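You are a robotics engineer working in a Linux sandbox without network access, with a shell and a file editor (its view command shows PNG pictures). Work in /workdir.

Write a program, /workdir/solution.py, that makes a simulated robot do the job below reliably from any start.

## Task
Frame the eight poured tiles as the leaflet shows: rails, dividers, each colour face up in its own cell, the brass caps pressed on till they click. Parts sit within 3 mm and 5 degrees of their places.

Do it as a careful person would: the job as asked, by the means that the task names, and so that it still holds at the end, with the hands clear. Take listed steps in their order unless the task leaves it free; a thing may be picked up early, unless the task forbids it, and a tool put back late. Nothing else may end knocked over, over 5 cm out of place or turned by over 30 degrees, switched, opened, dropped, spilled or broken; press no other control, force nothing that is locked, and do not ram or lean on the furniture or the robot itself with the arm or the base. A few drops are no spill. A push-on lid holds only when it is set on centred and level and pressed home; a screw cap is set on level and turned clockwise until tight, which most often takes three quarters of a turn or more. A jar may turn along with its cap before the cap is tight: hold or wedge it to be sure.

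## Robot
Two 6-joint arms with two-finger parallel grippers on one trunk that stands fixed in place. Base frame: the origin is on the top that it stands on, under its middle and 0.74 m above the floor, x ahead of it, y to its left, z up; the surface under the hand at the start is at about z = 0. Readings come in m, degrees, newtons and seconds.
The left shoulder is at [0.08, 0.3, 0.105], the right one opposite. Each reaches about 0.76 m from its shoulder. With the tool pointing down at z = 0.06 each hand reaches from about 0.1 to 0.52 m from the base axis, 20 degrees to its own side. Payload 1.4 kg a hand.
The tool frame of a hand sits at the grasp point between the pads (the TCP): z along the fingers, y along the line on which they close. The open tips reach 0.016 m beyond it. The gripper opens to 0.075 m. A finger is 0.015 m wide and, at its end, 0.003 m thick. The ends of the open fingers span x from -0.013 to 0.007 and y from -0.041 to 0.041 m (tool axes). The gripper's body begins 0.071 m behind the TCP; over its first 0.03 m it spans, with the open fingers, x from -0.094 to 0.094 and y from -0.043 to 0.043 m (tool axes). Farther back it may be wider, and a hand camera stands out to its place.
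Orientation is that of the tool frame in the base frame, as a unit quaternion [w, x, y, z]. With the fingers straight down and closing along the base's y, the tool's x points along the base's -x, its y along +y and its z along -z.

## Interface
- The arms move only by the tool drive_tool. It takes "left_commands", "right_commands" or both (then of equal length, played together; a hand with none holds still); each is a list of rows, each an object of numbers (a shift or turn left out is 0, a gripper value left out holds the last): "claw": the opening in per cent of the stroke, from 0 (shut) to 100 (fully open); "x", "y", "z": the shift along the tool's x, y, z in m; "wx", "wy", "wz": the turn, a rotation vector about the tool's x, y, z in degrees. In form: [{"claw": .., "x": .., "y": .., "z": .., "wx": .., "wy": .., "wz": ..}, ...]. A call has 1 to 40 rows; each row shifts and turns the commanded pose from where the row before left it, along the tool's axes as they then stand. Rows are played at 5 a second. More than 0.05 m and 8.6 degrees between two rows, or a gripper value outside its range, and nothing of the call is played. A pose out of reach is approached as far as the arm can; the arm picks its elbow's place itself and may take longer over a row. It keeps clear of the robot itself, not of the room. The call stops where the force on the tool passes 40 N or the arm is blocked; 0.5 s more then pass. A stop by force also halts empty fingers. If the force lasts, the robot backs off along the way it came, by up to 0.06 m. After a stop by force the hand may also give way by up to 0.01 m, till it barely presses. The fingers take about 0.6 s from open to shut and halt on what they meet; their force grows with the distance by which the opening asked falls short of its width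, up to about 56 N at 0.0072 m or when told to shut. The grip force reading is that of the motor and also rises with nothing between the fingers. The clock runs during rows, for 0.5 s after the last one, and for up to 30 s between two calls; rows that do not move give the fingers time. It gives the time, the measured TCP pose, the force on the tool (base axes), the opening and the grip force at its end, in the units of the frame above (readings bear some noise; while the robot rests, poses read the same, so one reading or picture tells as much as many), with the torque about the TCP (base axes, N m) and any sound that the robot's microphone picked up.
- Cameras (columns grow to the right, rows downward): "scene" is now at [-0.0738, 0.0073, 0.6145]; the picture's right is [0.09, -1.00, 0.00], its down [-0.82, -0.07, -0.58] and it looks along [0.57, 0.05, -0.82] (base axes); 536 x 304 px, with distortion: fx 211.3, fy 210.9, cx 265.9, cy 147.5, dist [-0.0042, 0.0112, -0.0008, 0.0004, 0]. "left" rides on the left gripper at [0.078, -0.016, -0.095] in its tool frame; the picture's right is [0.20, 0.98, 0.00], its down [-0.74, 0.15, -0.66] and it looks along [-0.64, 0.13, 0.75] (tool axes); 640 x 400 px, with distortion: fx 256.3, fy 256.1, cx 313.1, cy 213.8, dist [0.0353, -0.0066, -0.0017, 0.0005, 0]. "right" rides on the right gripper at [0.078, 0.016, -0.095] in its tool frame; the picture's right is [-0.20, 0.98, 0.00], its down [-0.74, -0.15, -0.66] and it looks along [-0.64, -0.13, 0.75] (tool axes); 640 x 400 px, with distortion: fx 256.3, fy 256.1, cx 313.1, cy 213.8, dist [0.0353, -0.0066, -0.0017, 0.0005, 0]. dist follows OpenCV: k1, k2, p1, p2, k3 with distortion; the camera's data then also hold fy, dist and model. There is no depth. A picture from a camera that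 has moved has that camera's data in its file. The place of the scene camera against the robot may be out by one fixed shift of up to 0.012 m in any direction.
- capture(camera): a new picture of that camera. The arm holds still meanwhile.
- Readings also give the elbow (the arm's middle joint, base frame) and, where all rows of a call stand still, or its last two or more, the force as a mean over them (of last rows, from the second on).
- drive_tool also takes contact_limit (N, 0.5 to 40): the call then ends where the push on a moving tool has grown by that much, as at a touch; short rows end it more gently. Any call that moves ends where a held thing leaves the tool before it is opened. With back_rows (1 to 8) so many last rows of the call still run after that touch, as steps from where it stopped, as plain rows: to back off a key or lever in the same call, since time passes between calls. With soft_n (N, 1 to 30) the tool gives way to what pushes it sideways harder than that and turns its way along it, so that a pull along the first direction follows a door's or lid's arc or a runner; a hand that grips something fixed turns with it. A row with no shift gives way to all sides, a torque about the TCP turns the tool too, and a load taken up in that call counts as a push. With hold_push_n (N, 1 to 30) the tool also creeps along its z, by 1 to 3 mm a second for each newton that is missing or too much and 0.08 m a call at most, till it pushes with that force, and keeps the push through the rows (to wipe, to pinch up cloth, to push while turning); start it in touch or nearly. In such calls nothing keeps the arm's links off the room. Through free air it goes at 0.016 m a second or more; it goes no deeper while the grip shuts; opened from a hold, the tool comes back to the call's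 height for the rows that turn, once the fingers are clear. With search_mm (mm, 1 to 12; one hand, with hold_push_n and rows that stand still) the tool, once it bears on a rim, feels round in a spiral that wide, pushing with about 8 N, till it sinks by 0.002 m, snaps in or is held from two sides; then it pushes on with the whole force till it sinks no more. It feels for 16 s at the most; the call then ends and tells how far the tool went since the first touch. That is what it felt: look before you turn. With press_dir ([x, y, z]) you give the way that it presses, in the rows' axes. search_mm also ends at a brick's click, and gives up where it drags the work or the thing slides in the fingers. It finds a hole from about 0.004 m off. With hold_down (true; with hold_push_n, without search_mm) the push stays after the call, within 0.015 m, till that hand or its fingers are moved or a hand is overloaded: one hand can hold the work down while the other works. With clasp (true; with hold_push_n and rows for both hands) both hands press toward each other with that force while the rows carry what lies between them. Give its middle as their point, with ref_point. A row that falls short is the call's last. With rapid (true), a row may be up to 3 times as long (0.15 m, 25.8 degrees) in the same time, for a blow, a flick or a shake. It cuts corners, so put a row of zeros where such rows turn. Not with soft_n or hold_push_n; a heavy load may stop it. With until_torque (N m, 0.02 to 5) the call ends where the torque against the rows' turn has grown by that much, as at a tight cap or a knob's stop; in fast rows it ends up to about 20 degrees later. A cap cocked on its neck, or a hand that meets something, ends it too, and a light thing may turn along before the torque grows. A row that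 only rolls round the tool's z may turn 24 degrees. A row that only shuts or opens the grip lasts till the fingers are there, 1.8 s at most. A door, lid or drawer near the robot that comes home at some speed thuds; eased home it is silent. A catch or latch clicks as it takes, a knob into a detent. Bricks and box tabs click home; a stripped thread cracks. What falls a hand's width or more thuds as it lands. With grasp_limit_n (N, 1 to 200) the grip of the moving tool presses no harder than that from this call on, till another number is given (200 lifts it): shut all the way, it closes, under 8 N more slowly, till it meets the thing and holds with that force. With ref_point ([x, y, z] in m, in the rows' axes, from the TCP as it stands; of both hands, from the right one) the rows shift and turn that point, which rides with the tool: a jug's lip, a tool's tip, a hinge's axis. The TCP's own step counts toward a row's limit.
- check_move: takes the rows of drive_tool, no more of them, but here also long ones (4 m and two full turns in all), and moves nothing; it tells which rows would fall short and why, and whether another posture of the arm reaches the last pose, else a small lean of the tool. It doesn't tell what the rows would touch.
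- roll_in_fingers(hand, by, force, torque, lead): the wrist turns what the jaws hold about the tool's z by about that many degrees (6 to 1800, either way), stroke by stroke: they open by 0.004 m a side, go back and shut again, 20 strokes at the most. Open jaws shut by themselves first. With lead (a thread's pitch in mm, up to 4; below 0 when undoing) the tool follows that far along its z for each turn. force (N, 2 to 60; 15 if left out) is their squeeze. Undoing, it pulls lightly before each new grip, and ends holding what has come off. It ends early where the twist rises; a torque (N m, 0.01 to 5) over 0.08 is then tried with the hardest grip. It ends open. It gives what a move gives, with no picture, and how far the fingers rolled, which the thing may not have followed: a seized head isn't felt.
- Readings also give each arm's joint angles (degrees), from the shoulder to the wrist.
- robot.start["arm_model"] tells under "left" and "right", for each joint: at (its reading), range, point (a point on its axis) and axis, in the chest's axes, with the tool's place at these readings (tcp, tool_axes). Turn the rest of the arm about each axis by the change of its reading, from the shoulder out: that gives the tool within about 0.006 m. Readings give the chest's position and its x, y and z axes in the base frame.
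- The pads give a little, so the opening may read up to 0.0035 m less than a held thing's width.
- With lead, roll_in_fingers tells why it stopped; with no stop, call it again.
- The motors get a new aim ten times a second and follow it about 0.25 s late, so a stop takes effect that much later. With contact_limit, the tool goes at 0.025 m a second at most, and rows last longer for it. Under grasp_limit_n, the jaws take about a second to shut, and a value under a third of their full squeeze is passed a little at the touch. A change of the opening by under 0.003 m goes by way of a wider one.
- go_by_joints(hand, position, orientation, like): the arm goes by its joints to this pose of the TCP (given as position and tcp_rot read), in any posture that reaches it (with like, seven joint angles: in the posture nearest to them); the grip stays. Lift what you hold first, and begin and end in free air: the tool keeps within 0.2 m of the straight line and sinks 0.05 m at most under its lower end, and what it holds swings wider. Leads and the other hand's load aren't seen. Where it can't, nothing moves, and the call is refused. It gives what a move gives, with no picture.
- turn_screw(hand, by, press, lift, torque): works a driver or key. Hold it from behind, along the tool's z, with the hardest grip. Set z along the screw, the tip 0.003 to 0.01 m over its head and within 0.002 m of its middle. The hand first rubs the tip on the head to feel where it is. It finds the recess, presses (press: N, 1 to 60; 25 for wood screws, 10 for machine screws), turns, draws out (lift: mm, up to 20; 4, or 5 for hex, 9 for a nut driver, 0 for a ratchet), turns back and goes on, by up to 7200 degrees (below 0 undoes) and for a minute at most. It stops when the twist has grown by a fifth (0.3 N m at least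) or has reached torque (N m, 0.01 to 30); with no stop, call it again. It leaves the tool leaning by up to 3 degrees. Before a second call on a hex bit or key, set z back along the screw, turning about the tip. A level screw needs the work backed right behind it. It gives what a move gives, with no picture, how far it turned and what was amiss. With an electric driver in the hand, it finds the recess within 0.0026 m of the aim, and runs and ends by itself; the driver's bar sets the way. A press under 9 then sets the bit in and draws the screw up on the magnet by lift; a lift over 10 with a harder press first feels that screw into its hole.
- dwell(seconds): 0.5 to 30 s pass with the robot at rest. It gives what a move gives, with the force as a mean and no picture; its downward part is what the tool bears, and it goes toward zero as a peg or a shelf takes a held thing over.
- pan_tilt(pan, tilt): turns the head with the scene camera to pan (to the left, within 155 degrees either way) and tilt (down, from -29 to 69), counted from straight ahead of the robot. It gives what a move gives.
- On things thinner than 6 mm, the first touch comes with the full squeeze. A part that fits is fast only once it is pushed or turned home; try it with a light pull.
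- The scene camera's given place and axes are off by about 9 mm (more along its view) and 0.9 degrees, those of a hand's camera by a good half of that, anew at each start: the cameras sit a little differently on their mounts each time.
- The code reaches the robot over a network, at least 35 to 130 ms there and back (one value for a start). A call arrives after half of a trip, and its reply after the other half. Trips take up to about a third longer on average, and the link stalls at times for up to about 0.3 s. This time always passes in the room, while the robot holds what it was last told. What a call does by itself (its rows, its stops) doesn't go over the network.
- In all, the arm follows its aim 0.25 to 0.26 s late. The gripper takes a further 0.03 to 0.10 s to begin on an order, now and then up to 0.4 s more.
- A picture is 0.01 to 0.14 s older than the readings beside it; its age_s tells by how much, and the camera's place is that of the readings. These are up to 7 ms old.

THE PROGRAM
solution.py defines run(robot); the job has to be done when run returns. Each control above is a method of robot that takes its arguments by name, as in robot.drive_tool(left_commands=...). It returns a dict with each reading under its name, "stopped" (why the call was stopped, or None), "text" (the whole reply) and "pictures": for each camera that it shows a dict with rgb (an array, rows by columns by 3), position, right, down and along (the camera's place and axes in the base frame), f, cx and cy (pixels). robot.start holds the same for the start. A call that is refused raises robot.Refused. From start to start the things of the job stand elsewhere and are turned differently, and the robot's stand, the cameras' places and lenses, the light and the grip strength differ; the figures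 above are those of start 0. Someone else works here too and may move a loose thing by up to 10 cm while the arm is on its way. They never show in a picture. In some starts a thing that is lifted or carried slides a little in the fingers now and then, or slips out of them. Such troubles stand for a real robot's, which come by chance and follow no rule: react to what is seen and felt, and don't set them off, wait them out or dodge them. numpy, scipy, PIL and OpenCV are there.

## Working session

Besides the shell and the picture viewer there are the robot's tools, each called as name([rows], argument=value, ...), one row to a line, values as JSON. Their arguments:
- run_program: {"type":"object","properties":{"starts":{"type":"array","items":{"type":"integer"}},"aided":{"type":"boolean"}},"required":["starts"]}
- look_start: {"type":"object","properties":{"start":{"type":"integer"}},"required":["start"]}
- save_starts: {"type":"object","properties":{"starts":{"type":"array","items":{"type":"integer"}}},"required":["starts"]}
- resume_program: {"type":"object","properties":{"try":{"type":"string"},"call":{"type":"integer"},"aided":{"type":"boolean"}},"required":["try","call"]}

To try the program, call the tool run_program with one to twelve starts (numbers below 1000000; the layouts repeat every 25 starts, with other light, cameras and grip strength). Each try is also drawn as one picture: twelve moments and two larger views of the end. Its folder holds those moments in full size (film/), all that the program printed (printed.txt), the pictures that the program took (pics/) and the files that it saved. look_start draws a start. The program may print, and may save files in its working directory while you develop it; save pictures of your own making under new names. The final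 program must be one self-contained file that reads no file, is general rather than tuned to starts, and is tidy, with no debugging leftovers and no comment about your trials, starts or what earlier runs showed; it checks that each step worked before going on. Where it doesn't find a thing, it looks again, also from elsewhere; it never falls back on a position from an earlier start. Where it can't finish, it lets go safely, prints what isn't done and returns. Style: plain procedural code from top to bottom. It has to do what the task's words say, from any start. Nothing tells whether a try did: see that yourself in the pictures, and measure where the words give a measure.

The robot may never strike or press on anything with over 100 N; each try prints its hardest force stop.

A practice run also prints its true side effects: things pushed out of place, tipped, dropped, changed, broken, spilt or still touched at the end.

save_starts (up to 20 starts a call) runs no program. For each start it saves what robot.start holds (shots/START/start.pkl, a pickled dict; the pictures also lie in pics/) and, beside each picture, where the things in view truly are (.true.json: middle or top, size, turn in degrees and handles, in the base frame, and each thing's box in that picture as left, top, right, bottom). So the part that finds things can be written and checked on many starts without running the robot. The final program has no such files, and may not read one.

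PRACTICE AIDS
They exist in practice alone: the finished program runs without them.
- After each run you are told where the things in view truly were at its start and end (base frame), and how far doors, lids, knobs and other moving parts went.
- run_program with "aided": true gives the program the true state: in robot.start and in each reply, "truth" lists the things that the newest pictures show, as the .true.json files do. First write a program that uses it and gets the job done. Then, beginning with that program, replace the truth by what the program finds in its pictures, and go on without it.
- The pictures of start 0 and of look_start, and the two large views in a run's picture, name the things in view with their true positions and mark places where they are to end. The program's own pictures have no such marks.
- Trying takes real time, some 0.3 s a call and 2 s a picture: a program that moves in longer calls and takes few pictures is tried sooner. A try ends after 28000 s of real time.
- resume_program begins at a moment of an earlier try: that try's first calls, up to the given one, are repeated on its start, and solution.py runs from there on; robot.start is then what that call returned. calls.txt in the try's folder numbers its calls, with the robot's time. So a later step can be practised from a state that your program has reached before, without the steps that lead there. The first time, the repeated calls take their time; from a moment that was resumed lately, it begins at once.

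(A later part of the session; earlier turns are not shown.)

```bash
cd /workdir; cat src/p3_filter.py src/p4_find.py
```

```text
# ---------------------------------------------------------------- the filter

KINDS = ["nest", "board"] + ["long rail"] * 2 + ["short rail"] * 2 + ["cap"] * 4 + ["long divider"]
KINDS += ["short divider"] * 3 + list(TILES)
VIEW_SPREAD = spread(0.12, 0.05)
world = {}


def set_up(robot):
    """Everything that the program knows lives in world; each arm, thing and the head own a slot in the filter."""
    start = robot.start
    world.update(robot=robot, reply=start, random=np.random.default_rng(0), head={"errors": np.zeros(6)},
                 bare=np.zeros(MAP_SIZE, np.uint8), room=np.full(MAP_SIZE, -1.0))
    world["things"] = [{"kind": kind, "state": "lost", "pose": np.eye(4)} for kind in KINDS]
    world["nest"], world["board"] = world["things"][:2]
    for hand in HANDS:
        arm = world[hand] = make_arm(start, hand)
        arm["joints"] = arm["rest joints"] = arm["at"]
        arm["nominal mount"] = arm["mount"] = inverse(arm["tool"]) @ given_pose(start["pictures"][hand])
    spreads = []
    for owner, own in [(world[hand], ERROR_SPREAD) for hand in HANDS] + [(world["head"], spread(7, 0.6))] + [
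            (thing, spread(1, 1)) for thing in world["things"]]:
        owner["slot"] = np.arange(len(own)) + len(spreads)
        spreads += list(own)
    world["doubt"] = np.diag(np.square(spreads))


def forget(slot, spreads):
    world["doubt"][slot, :] = world["doubt"][:, slot] = 0
    loosen(slot, spreads)


def loosen(slot, spreads):
    world["doubt"][slot, slot] += spreads ** 2


def lay(thing, frame, shift=4.0, angle=4.0):
    """Notes that a thing lies flat at about this pose."""
    thing.update(state="loose", pose=flat_pose(*frame[:3, 3], yaw_of(frame)))
    forget(thing["slot"], spread((shift, shift, 0.05), (0.03, 0.03, angle)))


def tie(thing, frame, anchor, spreads):
    """Notes that a thing sits at this pose on another, give or take so much."""
    thing.update(state="set", pose=anchor["pose"] @ frame)
    link, doubt = carry_over(inverse(frame)), world["doubt"]
    doubt[thing["slot"]] = link @ doubt[anchor["slot"]]
    doubt[:, thing["slot"]] = doubt[:, anchor["slot"]] @ link.T
    loosen(thing["slot"], spreads)


def jolt_board():
    """The board has a little play in its nest, and what is set on it moves along."""
    links = np.zeros((len(world["doubt"]), 6))
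    for thing in world["things"][1:]:
        if thing["state"] == "set":
            links[thing["slot"]] = carry_over(inverse(thing["pose"]) @ world["board"]["pose"])
            loosen(thing["slot"], spread((0.3, 0.3, 0), (0, 0, 0.15)) * (thing is not world["board"]))
    world["doubt"] += links * spread((0.3, 0.3, 0), (0, 0, 0.1)) ** 2 @ links.T


def shift_estimate(change):
    for owner in (world["left"], world["right"], world["head"]):
        owner["errors"] = owner["errors"] + change[owner["slot"]]
    for thing in world["things"]:
        thing["pose"] = thing["pose"] @ step(change[thing["slot"]])


def age_rest(arm, joints):
    """The part of an arm's error that varies with place is forgotten as the arm travels."""
    way = gap(chain(arm, arm["rest joints"])[0], chain(arm, joints)[0])
    kept = np.exp(-np.linalg.norm(way / spread(150, 45)) - 0.02)
    rest = arm["slot"][-6:]
    arm["errors"] = np.r_[arm["errors"][:-6], arm["errors"][-6:] * kept]
    arm["rest joints"] = joints
    world["doubt"][rest, :] *= kept
    world["doubt"][:, rest] *= kept
    loosen(rest, REST_SPREAD * np.sqrt(1 - kept ** 2))
    loosen(arm["slot"], ERROR_SPREAD * 0.004)


def camera_pose(view):
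    if view["camera"] == "scene":
        return view["given"] @ step(world["head"]["errors"])
    arm = world[view["camera"]]
    return true_chain(arm, view["joints"])[0] @ arm["mount"]


def camera_effects(view):
    """Step of the camera, in its own axes, for each number in the filter."""
    effects = np.zeros((6, len(world["doubt"])))
    if view["camera"] == "scene":
        effects[:, world["head"]["slot"]] = np.eye(6)
    else:
        arm = world[view["camera"]]
        effects[:, arm["slot"]] = carry_over(inverse(arm["mount"])) @ error_effects(arm, view["joints"])
    return effects


def hand_masks(view):
    if view["camera"] == "scene":
        return []
    tool = inverse(world[view["camera"]]["mount"])
    return [(FINGER_MASKS[side], tool @ pose(Y * side * view["opening"] / 2), None) for side in (-1, 1)] + [
        (PALM_MASK, tool, None)]


def bodies_in(view):
    """What should show in a view. The pose of a held thing is kept in the frame of its tool."""
    outer, bodies = inverse(camera_pose(view)), []
    for thing in world["things"]:
        if thing["state"] == view["camera"]:
            bodies.append((SHAPES[thing["kind"]], inverse(world[thing["state"]]["mount"]) @ thing["pose"], thing))
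        elif thing["state"] in ("loose", "set"):
            frame = outer @ thing["pose"]
            reach = 0.7 if view["camera"] != "scene" else 2
            if -0.1 < frame[2, 3] and np.linalg.norm(frame[:3, 3]) < reach:
                bodies.append((SHAPES[thing["kind"]], frame, thing))
    return bodies + hand_masks(view)


def tint(colours):
    """Colours in a space where distance tells how unlike they are."""
    logs = np.log(np.asarray(colours, np.float32) + 15)
    return logs @ np.array([[0.23, 2, 0], [0.23, -2, 2], [0.23, 0, -2]], np.float32)


def aim_roughly(view):
    """Searches the camera poses that the filter allows for the one whose colours agree best with the picture."""
    height, width = view["image"].shape[:2]
    grid = np.stack(np.meshgrid(np.arange(0, width, 4), np.arange(0, height, 4)), -1)
    rays, bodies = to_rays(view, grid), bodies_in(view)
    depth, colours, owners = cast(rays, bodies)
    riding = np.array([use is None or use["state"] in HANDS for _, _, use in bodies] + [False])[owners]
    telling = (owners >= 0) & ~riding & (np.linalg.norm(tint(colours) - tint(TABLE), axis=1) > 0.35)
    chosen = world["random"].permutation(np.flatnonzero(telling))[:500]
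    effects = camera_effects(view)
    allowed = effects @ world["doubt"] @ effects.T
    if len(chosen) < 20:
        return np.zeros(len(world["doubt"]))
    points, wanted = np.c_[rays[chosen], np.ones(len(chosen))] * depth[chosen, None], tint(colours[chosen])
    image = tint(cv2.GaussianBlur(view["image"], (0, 0), 1.5))
    image[cv2.resize(riding.reshape(grid.shape[:2]).astype(np.uint8), (width, height)) > 0] = 0
    mean, cloud = np.zeros(6), allowed * 1.5
    for _ in range(10):
        tries = world["random"].multivariate_normal(mean, cloud, 500, method="cholesky")
        seen = sample(image, project(view, apply(inverse(step(tries)), points)))
        best = tries[np.argsort(-np.exp(-((seen - wanted) ** 2).sum(-1) / 0.15).sum(1))[:35]]
        mean, cloud = best.mean(0), np.cov(best.T) * 1.2 + cloud * 0.15
    return world["doubt"] @ effects.T @ np.linalg.solve(allowed, mean)


def fit_edges(view, change, stages):
    """Moves the estimate till the edges meet. Gives each thing's (samples, share that agree), and the new doubt."""
    doubt, effects = world["doubt"], camera_effects(view)
    shift_estimate(change)
    for reach, scale in stages:
        bodies = bodies_in(view)
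        samples, misses, likeness = match_edges(view, bodies, reach, scale)
        numbers = np.unique(samples[:, 5]).astype(int)
        if not len(numbers):
            return {}, doubt
        links, slopes = np.zeros((len(numbers), 6, len(doubt))), np.zeros((len(samples), len(numbers), 6))
        for i, number in enumerate(numbers):
            _, frame, thing = bodies[number]
            links[i] = -carry_over(inverse(frame)) @ effects * (thing["state"] not in HANDS)
            links[i, :, thing["slot"]] += np.eye(6)
            slopes[samples[:, 5] == number, i] = edge_slopes(view, samples[samples[:, 5] == number], frame)
        links, slopes = links.reshape(-1, len(doubt)), slopes.reshape(len(samples), -1)
        allowed = links @ doubt @ links.T + np.diag(np.tile(VIEW_SPREAD, len(numbers)) ** 2)
        whole, left = misses + slopes @ (links @ change), misses
        sizes = tolerances(view, samples)
        trusted, members = np.ones(len(samples), bool), samples[:, 5] == numbers[:, None]
        for width in np.geomspace(reach, 0.5 * scale + 0.1 * reach, 8):
            weighted = slopes.T * edge_weights(likeness, left, width * sizes, scale) * trusted
            blend = np.linalg.inv(np.eye(len(allowed)) + weighted @ slopes @ allowed)
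            pull = blend @ weighted @ whole
            left = whole - slopes @ (allowed @ pull)
            shares = (members & (likeness > 0.45) & (np.abs(left) < sizes)).sum(1) / members.sum(1)
            trusted = (shares > 0.4) @ members if reach <= 3 and width < 1.2 else trusted
        shift_estimate(doubt @ (links.T @ pull) - change)
        change = doubt @ (links.T @ pull)
    gain = links @ doubt
    doubt = doubt - gain.T @ blend @ weighted @ slopes @ gain
    marks = {id(bodies[n][2]): (count, share) for n, count, share in zip(numbers, members.sum(1), shares)}
    return marks, (doubt + doubt.T) / 2


def stages_for(view):
    """How far to seek edges, and how much to blur, in pixels, from coarse to fine."""
    return ((5, 1), (3, 1)) if view["camera"] == "scene" else ((16, 3), (10, 2), (5, 1), (3, 1))


def study(view):
    """Corrects the filter with a picture. Tells whether the picture could be matched with what is known."""
    owners = [world["left"], world["right"], world["head"]] + world["things"]
    before = [dict(owner) for owner in owners]
    effects, doubt = camera_effects(view), world["doubt"]
    blur = np.sqrt(np.diag(effects @ doubt @ effects.T) @ [25, 25, 10, 1, 1, 0.5]) * view["f"]
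    for attempt in range(int(blur > 8), 3):
        world["doubt"] = doubt
        change = aim_roughly(view) if attempt else np.zeros(len(doubt))
        marks, world["doubt"] = fit_edges(view, change, stages_for(view))
        for thing in world["things"]:
            thing["samples"], thing["agreement"] = marks.get(id(thing), (0, 0.0))
        standing = np.array([(t["samples"], t["agreement"]) for t in world["things"] if t["state"] not in HANDS])
        view["agreement"] = standing.prod(1).sum() / max(standing[:, 0].sum(), 1)
        if view["agreement"] > 0.55 or standing[:, 0].sum() < 15 and not attempt:
            return True
        for owner, old in zip(owners, before):
            owner.update(old, agreement=0.0, samples=owner.get("samples", 0))
    world["doubt"] = doubt
    return False


def evenly_lit(view):
    """The picture, scaled smoothly so that the table and the board have their own colours all over it."""
    image = view["rgb"].astype(np.float32)
    height, width = image.shape[:2]
    x, y = np.meshgrid(np.linspace(-1, 1, width), np.linspace(-height / width, height / width, height))
    terms = np.dstack([np.ones_like(x), x, y, x * x, x * y, y * y])
    rays = to_rays(view, np.stack(np.meshgrid(np.arange(0, width, 6), np.arange(0, height, 6)), -1))
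    _, colours, owners = cast(rays, bodies_in(view))
    camera = camera_pose(view)
    ways = np.c_[rays, np.ones(len(rays))] @ camera[:3, :3].T
    ground = camera[:2, 3] + ways[:, :2] * camera[2, 3] / np.maximum(-ways[:, 2:], 1e-3)
    middle = world["nest"]["pose"][1, 3]
    plain = (owners < 0) & (np.abs(ground - (0.35, middle)) < (0.35, 0.5)).all(1) | (colours == COLOURS["wood"]).all(1)
    some = image[::6, ::6].reshape(-1, 3)
    ratios = np.log((some + 1) / colours)
    plain &= (np.ptp(ratios, axis=1) < 0.3) & (ratios.mean(1) > -0.7)
    if plain.sum() < 40:
        return image
    ratios, rows = ratios[plain], terms[::6, ::6].reshape(-1, 6)[plain]
    field = np.vstack([np.median(ratios, axis=0), np.zeros((5, 3))])
    for scatter in (0.2, 0.15, 0.1, 0.07, 0.07):
        weighted = rows.T / (1 + ((ratios - rows @ field) ** 2).sum(1) / scatter ** 2) ** 2
        field = np.linalg.solve(weighted @ rows + np.diag([0, 1, 1, 2, 2, 2]), weighted @ ratios)
    light = terms @ field
    bounded = np.clip(light.mean(2, keepdims=True), *np.percentile((rows @ field).mean(1), (1, 99)))
    return image / np.exp(bounded + np.median(rows @ field - (rows @ field).mean(1, keepdims=True), axis=0)).astype(np.float32)


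def make_view(camera, picture):
    view = dict(picture, camera=camera, given=given_pose(picture))
    if camera != "scene":
        arm = world[camera]
        view["opening"] = world["reply"][camera + "_opening"]
        view["joints"] = solve(arm, view["given"] @ inverse(arm["nominal mount"]), arm["joints"], chain)[0]
        age_rest(arm, view["joints"])
    view["image"] = evenly_lit(view)
    view["clear"] = clear_of_arms(view) if camera == "scene" else np.ones(view["image"].shape[:2], np.uint8)
    return view


# ---------------------------------------------------------------- finding things

KIND_COLOUR = {"nest": "dark", **{colour: colour for colour in TILES}, "long rail": "brown", "short rail": "brown",
               "long divider": "white", "short divider": "white", "cap": "brass"}
# The parts lie within this reach of the nest: (x from, x to, y from, y to).
KIT_AREA = np.array([-0.42, 0.38, -0.53, 0.53])
CELL = 2 * MM
BOARD_PLAY = spread((0.4, 0.4, 0.05), (0.02, 0.02, 0.15))
MAP_CORNER, MAP_SIZE = np.array([-0.2, -1.2]), (550, 1200)


def cover(view, mask, bodies):
    """Blanks the outlines of bodies in a mask, but not the face of the board, where things may lie."""
    for solids, frame, _ in bodies:
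        for part in solids[solids is SHAPES["board"]:]:
            points = apply(frame, part["edges"][:, :3])
            if (points[:, 2] > 0.012).any():
                pixels = np.round(project(view, points[points[:, 2] > 0.012])).astype(np.int32)
                cv2.fillConvexPoly(mask, cv2.convexHull(pixels), 0)
    return mask


def clear_of_arms(view):
    """The pixels of a scene picture that the arms do not cover."""
    clear = np.ones(view["image"].shape[:2], np.uint8)
    for hand in HANDS:
        tool, points, _ = chain(world[hand], world[hand]["joints"])
        corners = np.vstack([points[0] * (1, 1, 0), points, tool[:3, 3]])
        for point in apply(inverse(camera_pose(view)), np.linspace(corners[:-1], corners[1:], 12).reshape(-1, 3)):
            radius = 0.045 * view["f"] * np.linalg.norm(point) / max(point[2], 0.05) ** 2
            cv2.circle(clear, project(view, point).astype(int).tolist(), int(radius), 0, -1)
    return clear


def ramp(value, low, high):
    return np.clip((value - low) / (high - low), 0, 1)


def chance_of(view, name):
    """For each pixel, how much it looks like the table or like the top of a thing of this colour."""
    if "chances" not in view:
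        image = cv2.GaussianBlur(view["image"], (0, 0), 0.3 if view["camera"] == "scene" else 1.2)
        light, red, yellow = cv2.split(tint(image) - tint(TABLE))
        hue, depth, value = cv2.split(cv2.cvtColor(image, cv2.COLOR_RGB2HSV))
        plain = ramp(np.abs(red), 0.3, 0.15)
        pale = ramp(light, 0.05, 0.12) * ramp(np.abs(red + 0.15), 0.35, 0.25)
        chances = view["chances"] = {
            "table": ramp(np.abs(light + 0.05), 0.2, 0.13) * ramp(np.abs(yellow), 0.3, 0.18) * plain,
            "bare": np.float32((np.abs(light + 0.06) < 0.15) & (np.abs(yellow - 0.03) < 0.15) & (np.abs(red) < 0.11)),
            "dark": ramp(light, -0.06, -0.18),
            "white": pale * ramp(yellow, -0.08, -0.22),
            "cream": pale * ramp(yellow, -0.36, -0.24) * ramp(yellow, 0.12, 0.02),
            "brown": ramp(light, -0.14, -0.28) * ramp(light, -0.95, -0.75) * ramp(red, -0.1, 0.02)
            * ramp(red, 0.7, 0.5) * ramp(yellow, 0.45, 0.25),
            "brass": ramp(yellow, 0.2, 0.45) * ramp(light, -0.03, -0.12) * ramp(np.abs(hue - 40), 18, 12)}
        for colour in set(TILES) - {"cream"}:
            own = cv2.cvtColor(np.float32([[COLOURS[colour]]]), cv2.COLOR_RGB2HSV)[0, 0]
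            chances[colour] = ramp(np.abs((hue - own[0] + 180) % 360 - 180), *((16, 11) if colour in (
                "red", "pink", "gold") else (30, 20))) * ramp(value / own[2], 0.55, 0.7)
            chances[colour] *= ramp(depth, 0.42, 0.52) if colour in ("gold", "red") else ramp(depth, 0.15, 0.27)
    return view["chances"][name]


def from_above(view, image, corner, size, height):
    """An image of a view laid out on the plane at this height; rows run along x and columns along y."""
    points = np.dstack([corner + np.stack(np.indices(size), -1) * CELL, np.full(size, height)])
    camera = camera_pose(view)
    steep = np.linalg.norm(points - camera[:3, 3], axis=-1) < 3.5 * (camera[2, 3] - height)
    return sample(image, np.where(steep[..., None], project(view, apply(inverse(camera), points)), -1e4))


def templates(kind, yaw):
    """Weights over the top of a thing and over a band around it."""
    length, width = HALF[kind][:2]
    reach = int((np.hypot(length, width) + 0.014) / CELL)
    x, y = np.meshgrid(*[np.arange(-reach, reach + 1) * CELL] * 2, indexing="ij")
    along, across = np.abs(x * np.cos(yaw) + y * np.sin(yaw)), np.abs(y * np.cos(yaw) - x * np.sin(yaw))
    outside = np.hypot(x, y) - length if kind == "cap" else np.maximum(along - length, across - width)
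    inside = np.clip(-outside / CELL + 0.3, 0, 1) * (outside > (-0.009 if kind == "nest" else -1))
    band = (outside > (0.006 if kind == "cap" else 0.003)) & (outside < 0.011) | (
        (kind == "nest") & (outside < -0.015) & (outside > -0.025))
    band = band * np.where((along > length) & (across < width) & (length > 2 * width), 4.0, 1.0)
    return (inside / inside.sum()).astype(np.float32), (band / band.sum()).astype(np.float32)


def spot(view, kind, area):
    """Places in an area where a view shows a thing of this kind that is not yet known, as (score, pose)."""
    corner, size = area[::2], tuple(((area[1::2] - area[::2]) / CELL).astype(int))
    seen = cv2.erode(cover(view, view["clear"].copy(), bodies_in(view)), np.ones((3, 3))).astype(np.float32)
    chance = chance_of(view, KIND_COLOUR[kind])
    foreign = chance + (kind != "nest") * 0.3 * (1 - chance_of(view, "table"))
    layers = np.dstack([1.4 * chance - 0.4, foreign]) * seen[..., None] - np.float32([0.2, 0]) * (1 - seen[..., None])
    layers = from_above(view, layers, corner, size, HALF[kind][2] * (1 if kind == "cap" else 2))
    rows, columns = np.nonzero(cv2.blur(layers[..., 0], (3, 3)) > 0.3)
    if not len(rows):
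        return []
    pad = int(HALF[kind][0] / CELL) + 8
    low = np.maximum([rows.min() - pad, columns.min() - pad], 0)
    layers = cv2.split(layers[low[0]:rows.max() + pad, low[1]:columns.max() + pad])
    yaws = np.arange(0, symmetry(kind), 0.004 / HALF[kind][0])
    best, best_yaw = np.full(layers[0].shape, -1.0), np.zeros(layers[0].shape)
    for yaw in yaws[np.abs(np.sin(yaws)) < 0.4] if kind == "nest" else yaws:
        inside, band = (cv2.filter2D(layer, -1, weights, borderType=cv2.BORDER_CONSTANT)
                        for layer, weights in zip(layers, templates(kind, yaw)))
        best_yaw[inside - band > best], best = yaw, np.maximum(best, inside - band)
    peaks = np.argwhere((best > 0.15) & (best >= cv2.dilate(best, np.ones((9, 9)))))
    return [(best[r, c], flat_pose(*(corner + (low + (r, c)) * CELL), HALF[kind][2], best_yaw[r, c])) for r, c in peaks]


def symmetry(kind):
    """The least turn that leaves a thing looking the same."""
    return 15 * DEG if kind == "cap" else np.pi / 2 if kind in TILES else np.pi


def footprint(thing, corner, grow):
    points = apply(thing["pose"], (HALF[thing["kind"]] + grow) * [(1, 1, 0), (1, -1, 0), (-1, -1, 0), (-1, 1, 0)])
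    return np.round((points[:, :2] - corner) / CELL).astype(np.int32)[:, ::-1]


def distance_to(things, points):
    """Distance from points to the nearest of these things, taken as boxes; below 0 inside one."""
    least = np.full(points.shape[:-1], 1.0)
    for thing in things:
        beyond = np.abs((points - thing["pose"][:3, 3]) @ thing["pose"][:3, :3]) - HALF[thing["kind"]]
        least = np.minimum(least, np.linalg.norm(np.maximum(beyond, 0), axis=-1) + np.minimum(beyond.max(-1), 0))
    return least


def standing(but=None):
    return [thing for thing in world["things"] if thing["state"] in ("loose", "set") and thing is not but]


def spine(kind):
    """Points along the middle of a thing, a half width short of its ends."""
    return np.linspace(-1, 1, 25)[:, None] * X * (HALF[kind][0] - HALF[kind][1])


def kit_area():
    return KIT_AREA + np.repeat(world["nest"]["pose"][:2, 3], 2)


def lost(kind=None):
    return [thing for thing in world["things"] if thing["state"] == "lost" and kind in (None, thing["kind"])]


def resting_pose(kind, frame):
    """The level pose at which a thing would rest here, on the table or on what lies there."""
    points = apply(frame, spine(kind)) * (1, 1, 0)
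    tops = [thing["pose"][2, 3] + HALF[thing["kind"]][2] for thing in standing()
            if distance_to([thing], points + Z * thing["pose"][2, 3]).min() < 0]
    return flat_pose(*frame[:2, 3], max(tops + [0]) + HALF[kind][2], yaw_of(frame))


def find_lost(view, area):
    """Looks for the lost parts in a view, the likeliest first; their edges must fit. Tells whether any was found."""
    count, camera = len(lost()), camera_pose(view)
    found = [(score, frame, kind) for kind in KIND_COLOUR if lost(kind) for score, frame in spot(view, kind, area)]
    for score, frame, kind in sorted(found, key=lambda entry: -entry[0]):
        points = apply(frame, spine(kind))
        free = distance_to(standing()[2:], points).min() > 0.5 * HALF[kind][1]
        if lost(kind) and free and np.median(room_at(points)) > -0.025 - 2 * HALF[kind][1]:
            level = resting_pose(kind, frame)
            level[:2, 3] += (camera - level)[:2, 3] * (level - frame)[2, 3] / camera[2, 3]
            fitted, samples, share = fit_alone(view, SHAPES[kind], inverse(camera) @ level, bodies_in(view),
                                               spread((8, 8, 0.1), (0.1, 0.1, 6)), stages_for(view))
            if samples >= 5 and share > 0.5 and share + score > 0.95:
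                lay(lost(kind)[0], camera @ fitted, 6, 0.003 / HALF[kind][0] / DEG)
    return len(lost()) < count


def find_board(view):
    """Finds the nest with the board in it. From then on the nest is the fixed point of the filter."""
    nest, board = world["nest"], world["board"]
    nest["state"] = board["state"] = "lost"
    score, frame = max(spot(view, "nest", np.array([0.0, 0.8, -0.8, 0.8])), key=lambda entry: entry[0], default=(0, 0))
    if score < 0.3:
        return False
    lay(nest, frame @ flat_pose(0, 0, 0, np.pi * (frame[0, 0] < 0)), 20, 3)
    in_nest = pose(Z * (BOARD_TOP - HALF["board"][2] - HALF["nest"][2]))
    tie(board, in_nest, nest, BOARD_PLAY)
    if not study(view):
        return False
    nest["state"] = "set"
    forget(nest["slot"], spread(0.02, 0.01))
    tie(board, in_nest, nest, BOARD_PLAY)
    return True


def wide_patches(mask, width, area):
    """The parts of a mask that are at least so wide and so large, in cells."""
    _, patches, sizes, _ = cv2.connectedComponentsWithStats(
        cv2.morphologyEx(mask.astype(np.uint8), cv2.MORPH_OPEN, np.ones((width, width))))
    return np.uint8((patches > 0) & (sizes[patches, cv2.CC_STAT_AREA] > area))


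def map_table(view):
    """Adds the bare table that a view shows to the map; all else may be something tall."""
    bare = from_above(view, chance_of(view, "bare") * view["clear"], MAP_CORNER, MAP_SIZE, 0.0)
    world["bare"] |= wide_patches(bare > 0.5, 7, 600)
    for thing in standing():
        cv2.fillConvexPoly(world["bare"], footprint(thing, MAP_CORNER, 0.012), 1)
    free = world["bare"].copy()
    for place in (world["left"]["points"][0, :2], world["right"]["points"][0, :2], np.zeros(2)):
        cv2.circle(free, ((place - MAP_CORNER) / CELL).astype(int)[::-1], 90, 1, -1)
    blocked = wide_patches(1 - free, 13, 900)
    world["room"] = CELL * (cv2.distanceTransform(1 - blocked, cv2.DIST_L2, 5)
                            - cv2.distanceTransform(blocked, cv2.DIST_L2, 5))


def room_at(points):
    """Distance on the map to the nearest place that is not known to be free; below 0 inside one."""
    cells = np.clip(((points[..., :2] - MAP_CORNER) / CELL).astype(int), 0, np.array(MAP_SIZE) - 1)
    return world["room"][cells[..., 0], cells[..., 1]]
```

```bash
cd /workdir; cat src/p5_move.py src/p6_survey.py src/p7_plan.py
```

```text
# ---------------------------------------------------------------- clearance

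TALL = 0.2
PEGS = np.array([(x, y, 14) for x in (69, -69) for y in (133, -133)]) * MM
HALF["peg"] = np.array([4, 4, 10]) * MM
# Balls (x, y, z, radius) in the tool's frame; a finger's y counts from its pad outward.
FINGER_BALLS = np.array([(6, 2, 15, 1), (-4, 2, 15, 1), (5, 3, 4, 2), (-4, 3, 4, 2), (-13, 3, 4, 2),
                         (4, 4, -9, 3), (-9, 4, -9, 3), (-22, 4, -9, 3), (0, 8, -27, 7), (-18, 8, -27, 7),
                         (-36, 8, -27, 7), (-10, 15, -54, 18), (-70, 25, -62, 22)]) * MM
BODY_BALLS = np.array([(-43, 0, -100, 45), (-43, 0, -140, 35), (30, 0, -92, 22), (80, 12, -95, 21),
                       (80, -12, -95, 21)]) * MM


def hand_balls(opening):
    return np.vstack([(FINGER_BALLS + (0, opening / 2, 0, 0)) * (1, side, 1, 1) for side in (-1, 1)] + [BODY_BALLS])


def thing_balls(kind, frame):
    """Small balls that fill a thing's lower rim, in the frame that its pose is given in."""
    half = HALF[kind] - 3 * MM
    points = [(x, y, -half[2]) for x in np.linspace(-half[0], half[0], int(half[0] / 0.008) + 2) for y in (-half[1], half[1])]
    return np.c_[apply(frame, np.array(points)), np.full(len(points), 3 * MM)]


def obstacles(but=None):
    pegs = [{"kind": "peg", "pose": world["board"]["pose"] @ pose(place)} for place in PEGS]
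    return standing(but) + pegs


def tall_distance(points):
    """Distance to whatever stands where the table is not bare. The leaflet behind the nest leans back."""
    behind = np.clip(points[..., 0] - world["nest"]["pose"][0, 3] - 0.1, 0, 0.5 * np.abs(points[..., 2]))
    return np.maximum(room_at(points - behind[..., None] * X), points[..., 2] - TALL)


def foot_of(hand):
    return apply(step(world[hand]["errors"][10:16]), world[hand]["points"][:1])[0] * (1, 1, 0)


def rod_distance(points, start, end):
    span = (end - start)[..., None, :]
    offsets = points - start[..., None, :]
    share = np.clip((offsets * span).sum(-1, keepdims=True) / (span * span).sum(-1, keepdims=True), 0, 1)
    return np.linalg.norm(offsets - share * span, axis=-1)


def clearances(hand, joints, balls, things):
    """For each posture, the least distance to the table, to these things, and to tall things and the robot."""
    tool, links, _ = true_chain(world[hand], joints)
    points, radii = apply(tool, balls[:, :3]), balls[:, 3]
    low, near = points[..., 2] - radii < 0.07, np.ones(points.shape[:-1])
    near[low] = distance_to(things, points[low])
    forearm = np.concatenate([links[..., 2:, :], (links[..., 2:3, :] + 2 * links[..., 3:4, :]) / 3], -2)
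    solid_parts = [tall_distance(points), rod_distance(points, links[..., 1, :], links[..., 2, :]) - 0.035]
    solid_parts += [rod_distance(points, foot_of(side), foot_of(side) + Z * 0.11) - 0.04 for side in HANDS]
    middle = (foot_of("left") + foot_of("right")) / 2 - X * 0.06
    post = middle, middle + Z * 0.6
    around = np.minimum((np.min(solid_parts + [rod_distance(points, *post) - 0.03], 0) - radii).min(-1),
                        np.minimum(tall_distance(forearm), rod_distance(forearm, *post) - 0.03).min(-1) - 0.04)
    return (points[..., 2] - radii).min(-1), (near - radii).min(-1), around


# ---------------------------------------------------------------- moving

PARK = np.radians([-145, 15, 50, 80, 90, 0])
STROKE = 0.075


def order(control, **arguments):
    """Works one of the robot's controls and notes the readings."""
    reply = getattr(world["robot"], control)(**arguments)
    if "left_position" in reply:
        world["reply"] = reply
        for hand in HANDS:
            axes = Rotation.from_quat(np.roll(reply[hand + "_tcp_rot"], -1)).as_matrix()
            guess = np.radians(reply[hand + "_joint angles"])[JOINTS]
            world[hand]["joints"] = solve(world[hand], pose(reply[hand + "_position"], axes), guess, chain)[0]
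    return reply


def tool_pose(hand):
    return true_chain(world[hand], world[hand]["joints"])[0]


def opening_of(hand):
    return world["reply"][hand + "_opening"]


def held_by(hand):
    return next((thing for thing in world["things"] if thing["state"] == hand), None)


def pose_of(thing):
    return tool_pose(thing["state"]) @ thing["pose"] if thing["state"] in HANDS else thing["pose"]


def rows_along(hand, path, pace):
    """Rows that take the tool along a path of joint angles; at pace 1 they are about as long as allowed."""
    arm = world[hand]
    path = np.vstack([arm["joints"], path])
    dense = np.concatenate(np.linspace(path[:-1], path[1:], 30, axis=1))
    frames = chain(arm, dense)[0]
    lengths = np.linalg.norm((gap(frames[:-1], frames[1:]) / spread(45, 7.7)).reshape(-1, 2, 3), axis=2).max(1)
    counts = np.r_[0, np.cumsum(lengths / pace + 1e-9)]
    marks = np.linspace(0, counts[-1], int(counts[-1]) + 2)
    frames = chain(arm, np.transpose([np.interp(marks, counts, column) for column in dense.T]))[0]
    steps = gap(np.eye(4), inverse(frames[:-1]) @ frames[1:]) / (1, 1, 1, DEG, DEG, DEG)
    return [dict(zip(("x", "y", "z", "wx", "wy", "wz"), row.tolist())) for row in steps]


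def play(hand, rows, **options):
    """Plays rows. Tells whether they ended at a touch; any other stop is a failure."""
    for first in range(0, len(rows), 40):
        reply = order("drive_tool", **{hand + "_commands": rows[first:first + 40]}, **options)
        if reply["stopped"]:
            if not options:
                raise Failed(f"the {hand} arm stopped: {reply['stopped']}")
            return True
    return False


def set_claw(hand, opening):
    play(hand, [{"claw": float(np.clip(100 * opening / STROKE, 0, 100))}, {}])


def glide(hand, goal, pace=0.3, **options):
    """Takes the tool straight to a true pose."""
    start = tool_pose(hand)
    way = moved(start, gap(start, goal) * np.linspace(0.25, 1, 4)[:, None])
    joints, room = solve(world[hand], way, world[hand]["joints"])
    if room.min() < -0.5 * DEG:
        raise Failed(f"the {hand} arm can't reach that far")
    return play(hand, rows_along(hand, joints, pace), **options)


def settle(hand, goal, tolerance, **options):
    """Glides again while the tool is off its goal, since friction leaves it a little off each time."""
    for _ in range(3):
        if np.linalg.norm(tool_pose(hand)[:3, 3] - goal[:3, 3]) < tolerance or glide(hand, goal, **options):
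            return


def outward(hand, places):
    way = (places - foot_of(hand)) * (1, 1, 0)
    return way / np.linalg.norm(way, axis=-1, keepdims=True)


def above(hand, frame, lift):
    """Joint angles for the tool this far over a pose, with the fingers leaning outward if the arm needs that."""
    leans = np.cross(outward(hand, frame[:3, 3]), Z) * np.arange(0, 30, 2)[:, None] * DEG
    joints, room = solve(world[hand], moved(frame, np.c_[np.tile(Z * lift, (len(leans), 1)), leans]))
    if room.max() < 0:
        raise Failed(f"the {hand} arm can't get over that place")
    return joints[np.argmax(np.minimum(room, 2 * DEG))]


def rise(hand, lift, pace=0.4):
    start = tool_pose(hand)
    play(hand, rows_along(hand, [above(hand, start, lift * share) for share in (0.25, 0.5, 1)], pace))


def route(hand, goal):
    """A short path of joint angles to a goal that keeps the arm and its load clear of everything."""
    start, load, things = world[hand]["joints"], held_by(hand), obstacles()
    balls = hand_balls(opening_of(hand))[np.r_[0, 4:13, 13, 17:31]]
    balls = np.vstack([balls, thing_balls(load["kind"], load["pose"])]) if load else balls
    shares = np.linspace(0, 1, 13)[1:, None]
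    limits = world[hand]["range"] + (2 * DEG, -2 * DEG)

    def margin(joints):
        table, near, around = clearances(hand, joints, balls, things)
        return np.minimum(np.minimum(table - 0.01, near), around)

    ends = margin(np.array([start, goal]))
    far = np.abs(goal - start).max()
    best = (-np.inf, None)
    for count, scatter in ((1, 0), (24, 4), (40, 10), (60, 20), (90, 35), (120, 35), (120, 50)):
        vias = np.linspace(start, goal, 4)[1:3] + scatter * DEG * (
            world["random"].normal(size=(count, 2, 6)) * (0.7, 0.6, 0.6, 0.6, 0.1, 0.7 * min(far, 1))
            - world["random"].random((count, 1, 1)) * (0, 1.5, -0.3, 0, 0, 0))
        corners = np.concatenate([np.tile(start, (count, 1, 1)), np.clip(vias, *limits.T), np.tile(goal, (count, 1, 1))], 1)
        paths = (corners[:, :-1, None] + shares * np.diff(corners, axis=1)[:, :, None]).reshape(count, -1, 6)
        needed = np.minimum(ends[0] - 2 * MM + 0.03 * np.abs(paths - start).max(-1),
                            ends[1] - 2 * MM + 0.03 * np.abs(paths - goal).max(-1))
        lack = np.minimum(margin(paths) - np.minimum(needed, 0.018), 0).min(1)
        scores = 1000 * lack - np.linalg.norm(np.diff(corners, axis=1) * (1, 2, 1, 0.5, 0.5, 0.3), axis=2).sum(1)
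        best = max(best, (scores.max(), corners[scores.argmax(), 1:]), key=lambda entry: entry[0])
        if lack[scores.argmax()] > -0.2 * MM:
            return best[1]
    if lack.max() < -8 * MM:
        raise Failed(f"no clear way for the {hand} arm")
    return best[1]


def park(hands):
    for hand in hands:
        if np.abs(world[hand]["joints"] - PARK).max() > 20 * DEG:
            play(hand, rows_along(hand, route(hand, PARK), 1))


def travel(hand, goal):
    """Takes an arm to these joint angles, after the other arm has made room."""
    park([other for other in HANDS if other != hand])
    for _ in range(3):
        play(hand, rows_along(hand, route(hand, goal), 0.7 if held_by(hand) else 1))
        if np.abs(world[hand]["joints"] - goal).max() < 2.5 * DEG:
            return
    raise Failed(f"the {hand} arm did not get to its place")


def look(camera):
    view = make_view(camera, order("capture", camera=camera)["pictures"][camera])
    if camera != "scene":
        world[camera]["joints"] = view["joints"]
    view["matched"] = world["nest"]["state"] != "lost" and study(view)
    return view


# ---------------------------------------------------------------- looking around

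def view_over(hand, point, distance):
    """Joint angles from which the hand's camera sees a point of the table from about this far, or None."""
    way = outward(hand, point)
    yaws, pitches = (grid.ravel() * DEG for grid in np.meshgrid(np.arange(-90, 91, 15), np.arange(-10, 51, 10)))
    axes = turn(np.cross(way, Z) * pitches[:, None]) @ turn(Z * (np.arctan2(way[1], way[0]) + yaws[:, None])) @ DOWN
    joints, room = solve(world[hand], pose(point - axes @ (0.03, 0, distance), axes))
    least = np.min(clearances(hand, joints, hand_balls(STROKE), obstacles()), 0)
    scores = np.where((room > 2 * DEG) & (least > 0.025), -0.3 * np.abs(yaws) - np.abs(pitches - 0.1), -np.inf)
    return joints[scores.argmax()] if np.isfinite(scores.max()) else None


def glance(hand, point, distance):
    """Looks at a point of the table. Tells whether the hand could get there."""
    joints = view_over(hand, point, distance)
    if joints is not None:
        travel(hand, joints)
        take_stock(look(hand))
    return joints is not None


def shows_table(view, thing):
    """Whether a view shows bare table where a good part of a thing's top should be."""
    half = HALF[thing["kind"]]
    top = np.array([(x, y, 1) for x in np.linspace(-0.8, 0.8, 9) for y in (-0.5, 0, 0.5)]) * half
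    pixels = project(view, apply(inverse(camera_pose(view)) @ thing["pose"], top))
    return sample(chance_of(view, "table"), pixels[None]).mean() > 0.2


def take_stock(view):
    """Loose parts that a view shows to be gone are lost; lost ones that it shows are found."""
    if view["matched"]:
        for thing in standing():
            if thing["state"] == "loose" and thing["samples"] > 5 and thing["agreement"] < 0.4 and shows_table(view, thing):
                thing["state"] = "lost"
        map_table(view)
        if find_lost(view, kit_area()):
            study(view)
            map_table(view)
    return view


def overview():
    """Looks at everything with the scene camera, with both arms out of its way."""
    park(HANDS)
    return take_stock(look("scene"))


def find_camera(hand):
    """Learns where the camera sits against the fingers, from a picture taken at rest."""
    arm, picture = world[hand], order("capture", camera=hand)["pictures"][hand]
    arm["nominal mount"] = arm["mount"] = inverse(chain(arm, arm["joints"])[0]) @ given_pose(picture)
    mount = find_mount(make_view(hand, picture), arm["nominal mount"], opening_of(hand))
    arm["mount"] = arm["mount"] if mount is None else mount
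    return mount is not None


def survey():
    """Finds the hands' cameras, the board and the parts, and learns the errors of both arms."""
    for hand in HANDS:
        found = False
        for bearing in (world[hand]["joints"][0] / DEG, -100):
            play(hand, rows_along(hand, np.radians([[bearing, 0, 70, 80, 90, 0]]), 1) + [{}, {}])
            found = found or find_camera(hand)
        play(hand, rows_along(hand, [PARK], 1))
        if not found and not find_camera(hand):
            raise Failed(f"the {hand} camera does not show the fingers")
    for pan in (world["robot"].start["head pan, tilt"][0], 0, 35, -35):
        order("pan_tilt", pan=pan, tilt=58)
        if find_board(look("scene")):
            break
    else:
        raise Failed("the board is not in sight")
    overview()
    middle = world["nest"]["pose"][:3, 3] * (1, 1, 0)
    for hand in HANDS:
        way = outward(hand, middle)
        nearer = way * max(np.linalg.norm(middle - foot_of(hand)) - 0.5, 0)
        for shift, distance in ((0, 0.2), (0.14, 0.13), (-0.14, 0.13)):
            glance(hand, middle - nearer + np.cross(Z, way) * shift, distance)


def search(kind, near):
    """Looks for a lost part of this kind: around a point, then from the head, then all over the table."""
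    count, area = len(lost(kind)), kit_area()
    grid = [np.array([x, y, 0]) for y in np.linspace(area[2] + 0.1, area[3] - 0.1, 5) for x in (0.58, 0.38, 0.18)]
    for point in [near, None] + sorted(grid, key=lambda point: np.linalg.norm(point - near)):
        if point is None:
            overview()
        else:
            hands = sorted(HANDS, key=lambda hand: np.linalg.norm(point - foot_of(hand)))
            any(glance(hand, point * (1, 1, 0), distance) for hand in hands for distance in (0.17, 0.24))
        if len(lost(kind)) < count:
            return
    raise Failed(f"a {kind} can't be found")


# ---------------------------------------------------------------- planning grasps

def seat(x, y, z, yaw):
    return flat_pose(x * MM, y * MM, z * MM + HALF["board"][2], yaw * DEG)


# The leaflet's steps. A place is a kind of part and its pose on the board; x is away from the robot, y to its left.
CELLS = [(x, y) for x in (32, -32) for y in (96, 32, -32, -96)]
STEPS = [[("long rail", seat(x, 0, 6, 90)) for x in (69, -69)],
         [("short rail", seat(0, y, 6, 0)) for y in (133, -133)],
         [("cap", seat(x, y, 18.5, 0)) for x in (69, -69) for y in (133, -133)],
         [("long divider", seat(0, 0, 5, 90))],
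         [("short divider", seat(0, y, 5, 0)) for y in (64, 0, -64)],
         [(colour, seat(x, y, 10, 0)) for colour, (x, y) in zip(TILES[:4], CELLS[:4])],
         [(colour, seat(x, y, 10, 0)) for colour, (x, y) in zip(TILES[4:], CELLS[4:])]]
# How far over its seat a part is free of the others.
ENTRY = {"long rail": 20, "short rail": 14, "cap": 8} | dict.fromkeys(("long divider", "short divider") + TILES, 12)
# Where the fingers take a part: from its middle toward the hand's camera, the best first, and over its bottom.
HOLDS = {"long rail": (70, 55, 88, 35, 105), "short rail": (15, 28, 0, 40), "long divider": (45, 32, 92, 70, 15),
         "short divider": (30, 22, 38)} | dict.fromkeys(("cap",) + TILES, (0,))
TIP_HEIGHT = dict.fromkeys(HOLDS, 2.5) | dict.fromkeys(TILES, 13)
FINGER_GAP = 2.5 * MM


def twins(kind):
    """The turns that leave a thing looking the same."""
    return pose(axes=turn(Z * np.arange(0, 2 * np.pi - 0.01, symmetry(kind))[:, None]))


def grasps(kind, rough):
    """Poses of the tool in a thing's frame, and what each costs. A rough grasp may also lean sideways."""
    holds = HOLDS[kind] + ((0, -30, HALF[kind][0] / MM - 14) if rough and len(HOLDS[kind]) > 1 else ())
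    rolls = (0, -10, 10, -18, 18, -25, 25) if rough and len(holds) > 1 else (0,)
    rank, pitch, roll = (grid.ravel() for grid in np.meshgrid(range(len(holds)), np.arange(-15, 41, 5), rolls))
    axes = turn(X * roll[:, None] * DEG) @ turn(Y * pitch[:, None] * DEG) @ np.diag([1.0, -1, -1])
    side = HALF[kind][1] + FINGER_GAP + 3 * MM
    tips = apply(pose(axes=axes), np.array([(x * MM, y, 16 * MM) for x in (7, -5) for y in (side, -side)]))
    height = 2 if rough else TIP_HEIGHT[kind]
    places = np.c_[np.array(holds)[rank] * MM - tips[..., 0].mean(1), -tips[..., 1].mean(1),
                   height * MM - HALF[kind][2] - tips[..., 2].min(1)]
    return pose(places, axes), 0.25 * rank + ((pitch - 8) / 25) ** 2 + (roll / 10) ** 2


def strain(hand, frames, kind, lift, things):
    """What it costs to have the open fingers at these poses; infinite where that can't be."""
    costs = np.full(frames.shape[:-2], np.inf)
    wrists = apply(frames, np.array([[-0.043, 0, -0.131]]))[..., 0, :] - foot_of(hand)
    facing = (frames[..., :2, 0] * wrists[..., :2]).sum(-1) < 0.55 * np.linalg.norm(wrists[..., :2], axis=-1)
    likely = facing & (np.linalg.norm(wrists, axis=-1) < 0.64)
    if likely.any():
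        joints, room = solve(world[hand], np.stack([frames[likely], shifted(frames[likely], Z * lift)]))
        _, near, around = clearances(hand, joints[0], hand_balls(2 * (HALF[kind][1] + FINGER_GAP)), things)
        room = room.min(0) / DEG
        costs[likely] = np.where((room > 1.5) & (near > 0.3 * MM) & (around > 2 * MM), 1.5 * ramp(room, 8, 1.5)
                                 + 3 * ramp(near, 4 * MM, 0) ** 2 + 3 * ramp(around, 0.025, 0) ** 2, np.inf)
    return costs


def ways_to_hold(hand, kind, frames, tools, lift, things):
    """For each pose of a thing and each grasp, the least cost over the thing's twins, and which twin that is."""
    costs = strain(hand, frames[..., None, None, :, :] @ twins(kind) @ tools[:, None], kind, lift, things)
    return costs.min(-1), costs.argmin(-1)


def free_spots(thing):
    """Poses at which a thing could be put down on the way: on the bare table, or on the empty board."""
    kind, area, random = thing["kind"], kit_area(), world["random"]
    places = np.c_[random.uniform(area[::2], area[1::2], (5000, 2)), np.full(5000, HALF[kind][2])]
    spots = pose(places, turn(Z * random.uniform(0, np.pi, (5000, 1))))
    points = apply(spots, spine(kind)[::3])
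    width = HALF[kind][1] * (1.4 if kind in TILES else 1) + 0.016
    robot = np.min([np.linalg.norm(points - foot_of(hand), axis=-1) for hand in HANDS] + [
        np.linalg.norm(points, axis=-1) + 0.04], 0) - 0.12
    spots = spots[np.min([distance_to(obstacles(thing), points), room_at(points) - 0.01, robot], 0).min(-1) > width]
    boards = world["board"]["pose"] @ np.array([seat(x, y, HALF[kind][2] / MM, yaw) for x in (-25, 0, 25)
                                                for y in (-50, 0, 50) for yaw in range(0, 180, 30)])
    points = apply(boards, spine(kind))
    inside = (np.abs(apply(inverse(world["board"]["pose"]), points)[..., :2]) < (0.055, 0.135)).all((1, 2))
    return np.concatenate([spots[:150], boards[inside & (distance_to(obstacles(thing)[2:], points).min(1) > width)]])


def make_plan(thing, place, hands=HANDS):
    """The best way to take a thing straight to its place: hand, grasp, the thing's pose on the board, and cost."""
    kind, others = thing["kind"], obstacles(thing)
    tools, costs = grasps(kind, False)
    plans = []
    for hand in hands:
        picks, first = ways_to_hold(hand, kind, thing["pose"], tools, 0.012, others)
        sets, last = ways_to_hold(hand, kind, world["board"]["pose"] @ place, tools, (ENTRY[kind] + 4) * MM, others)
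        best = np.argmin(costs + picks + sets)
        plans.append({"hand": hand, "cost": (costs + picks + sets)[best], "grasp": twins(kind)[first[best]] @ tools[best],
                      "place": place @ twins(kind)[last[best]] @ inverse(twins(kind)[first[best]])})
    return min(plans, key=lambda plan: plan["cost"])


def make_relay(thing, place, hands=HANDS):
    """The best way to take a thing to a free spot from which it can go to its place."""
    kind, others, spots = thing["kind"], obstacles(thing), free_spots(thing)
    tools, costs = grasps(kind, False)
    onward, plans = np.full(len(spots), np.inf), [{"cost": np.inf}]
    for hand in HANDS:
        sets = costs + ways_to_hold(hand, kind, world["board"]["pose"] @ place, tools, (ENTRY[kind] + 4) * MM, others)[0]
        few = np.argsort(sets)[:4]
        onward = np.minimum(onward, (sets[few] + ways_to_hold(hand, kind, spots, tools[few], 0.012, others)[0]).min(1))
    spots, onward = spots[np.argsort(onward)[:60]], np.sort(onward)[:60]
    onward = onward + 2 * np.linalg.norm(spots[:, :3, 3] - thing["pose"][:3, 3], axis=1)
    tools, costs = grasps(kind, True)
    for hand in hands if len(spots) else ():
        picks, first = ways_to_hold(hand, kind, thing["pose"], tools, 0.008, others)
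        few = np.argsort(costs + picks)[:6]
        puts, last = ways_to_hold(hand, kind, spots, tools[few], 0.012, others)
        totals = (costs + picks)[few] + puts + onward[:, None]
        where, how = np.unravel_index(totals.argmin(), totals.shape)
        twin = twins(kind)[first[few[how]]]
        plans.append({"hand": hand, "cost": totals.min() + 2, "grasp": twin @ tools[few[how]],
                      "spot": spots[where] @ twins(kind)[last[where, how]] @ inverse(twin)})
    return min(plans, key=lambda plan: plan["cost"])


def choose_plan(thing, place, hands=HANDS):
    plan = make_plan(thing, place, hands)
    if plan["cost"] > 4:
        plan = min(plan, make_relay(thing, place, hands), key=lambda plan: plan["cost"])
    return plan
```

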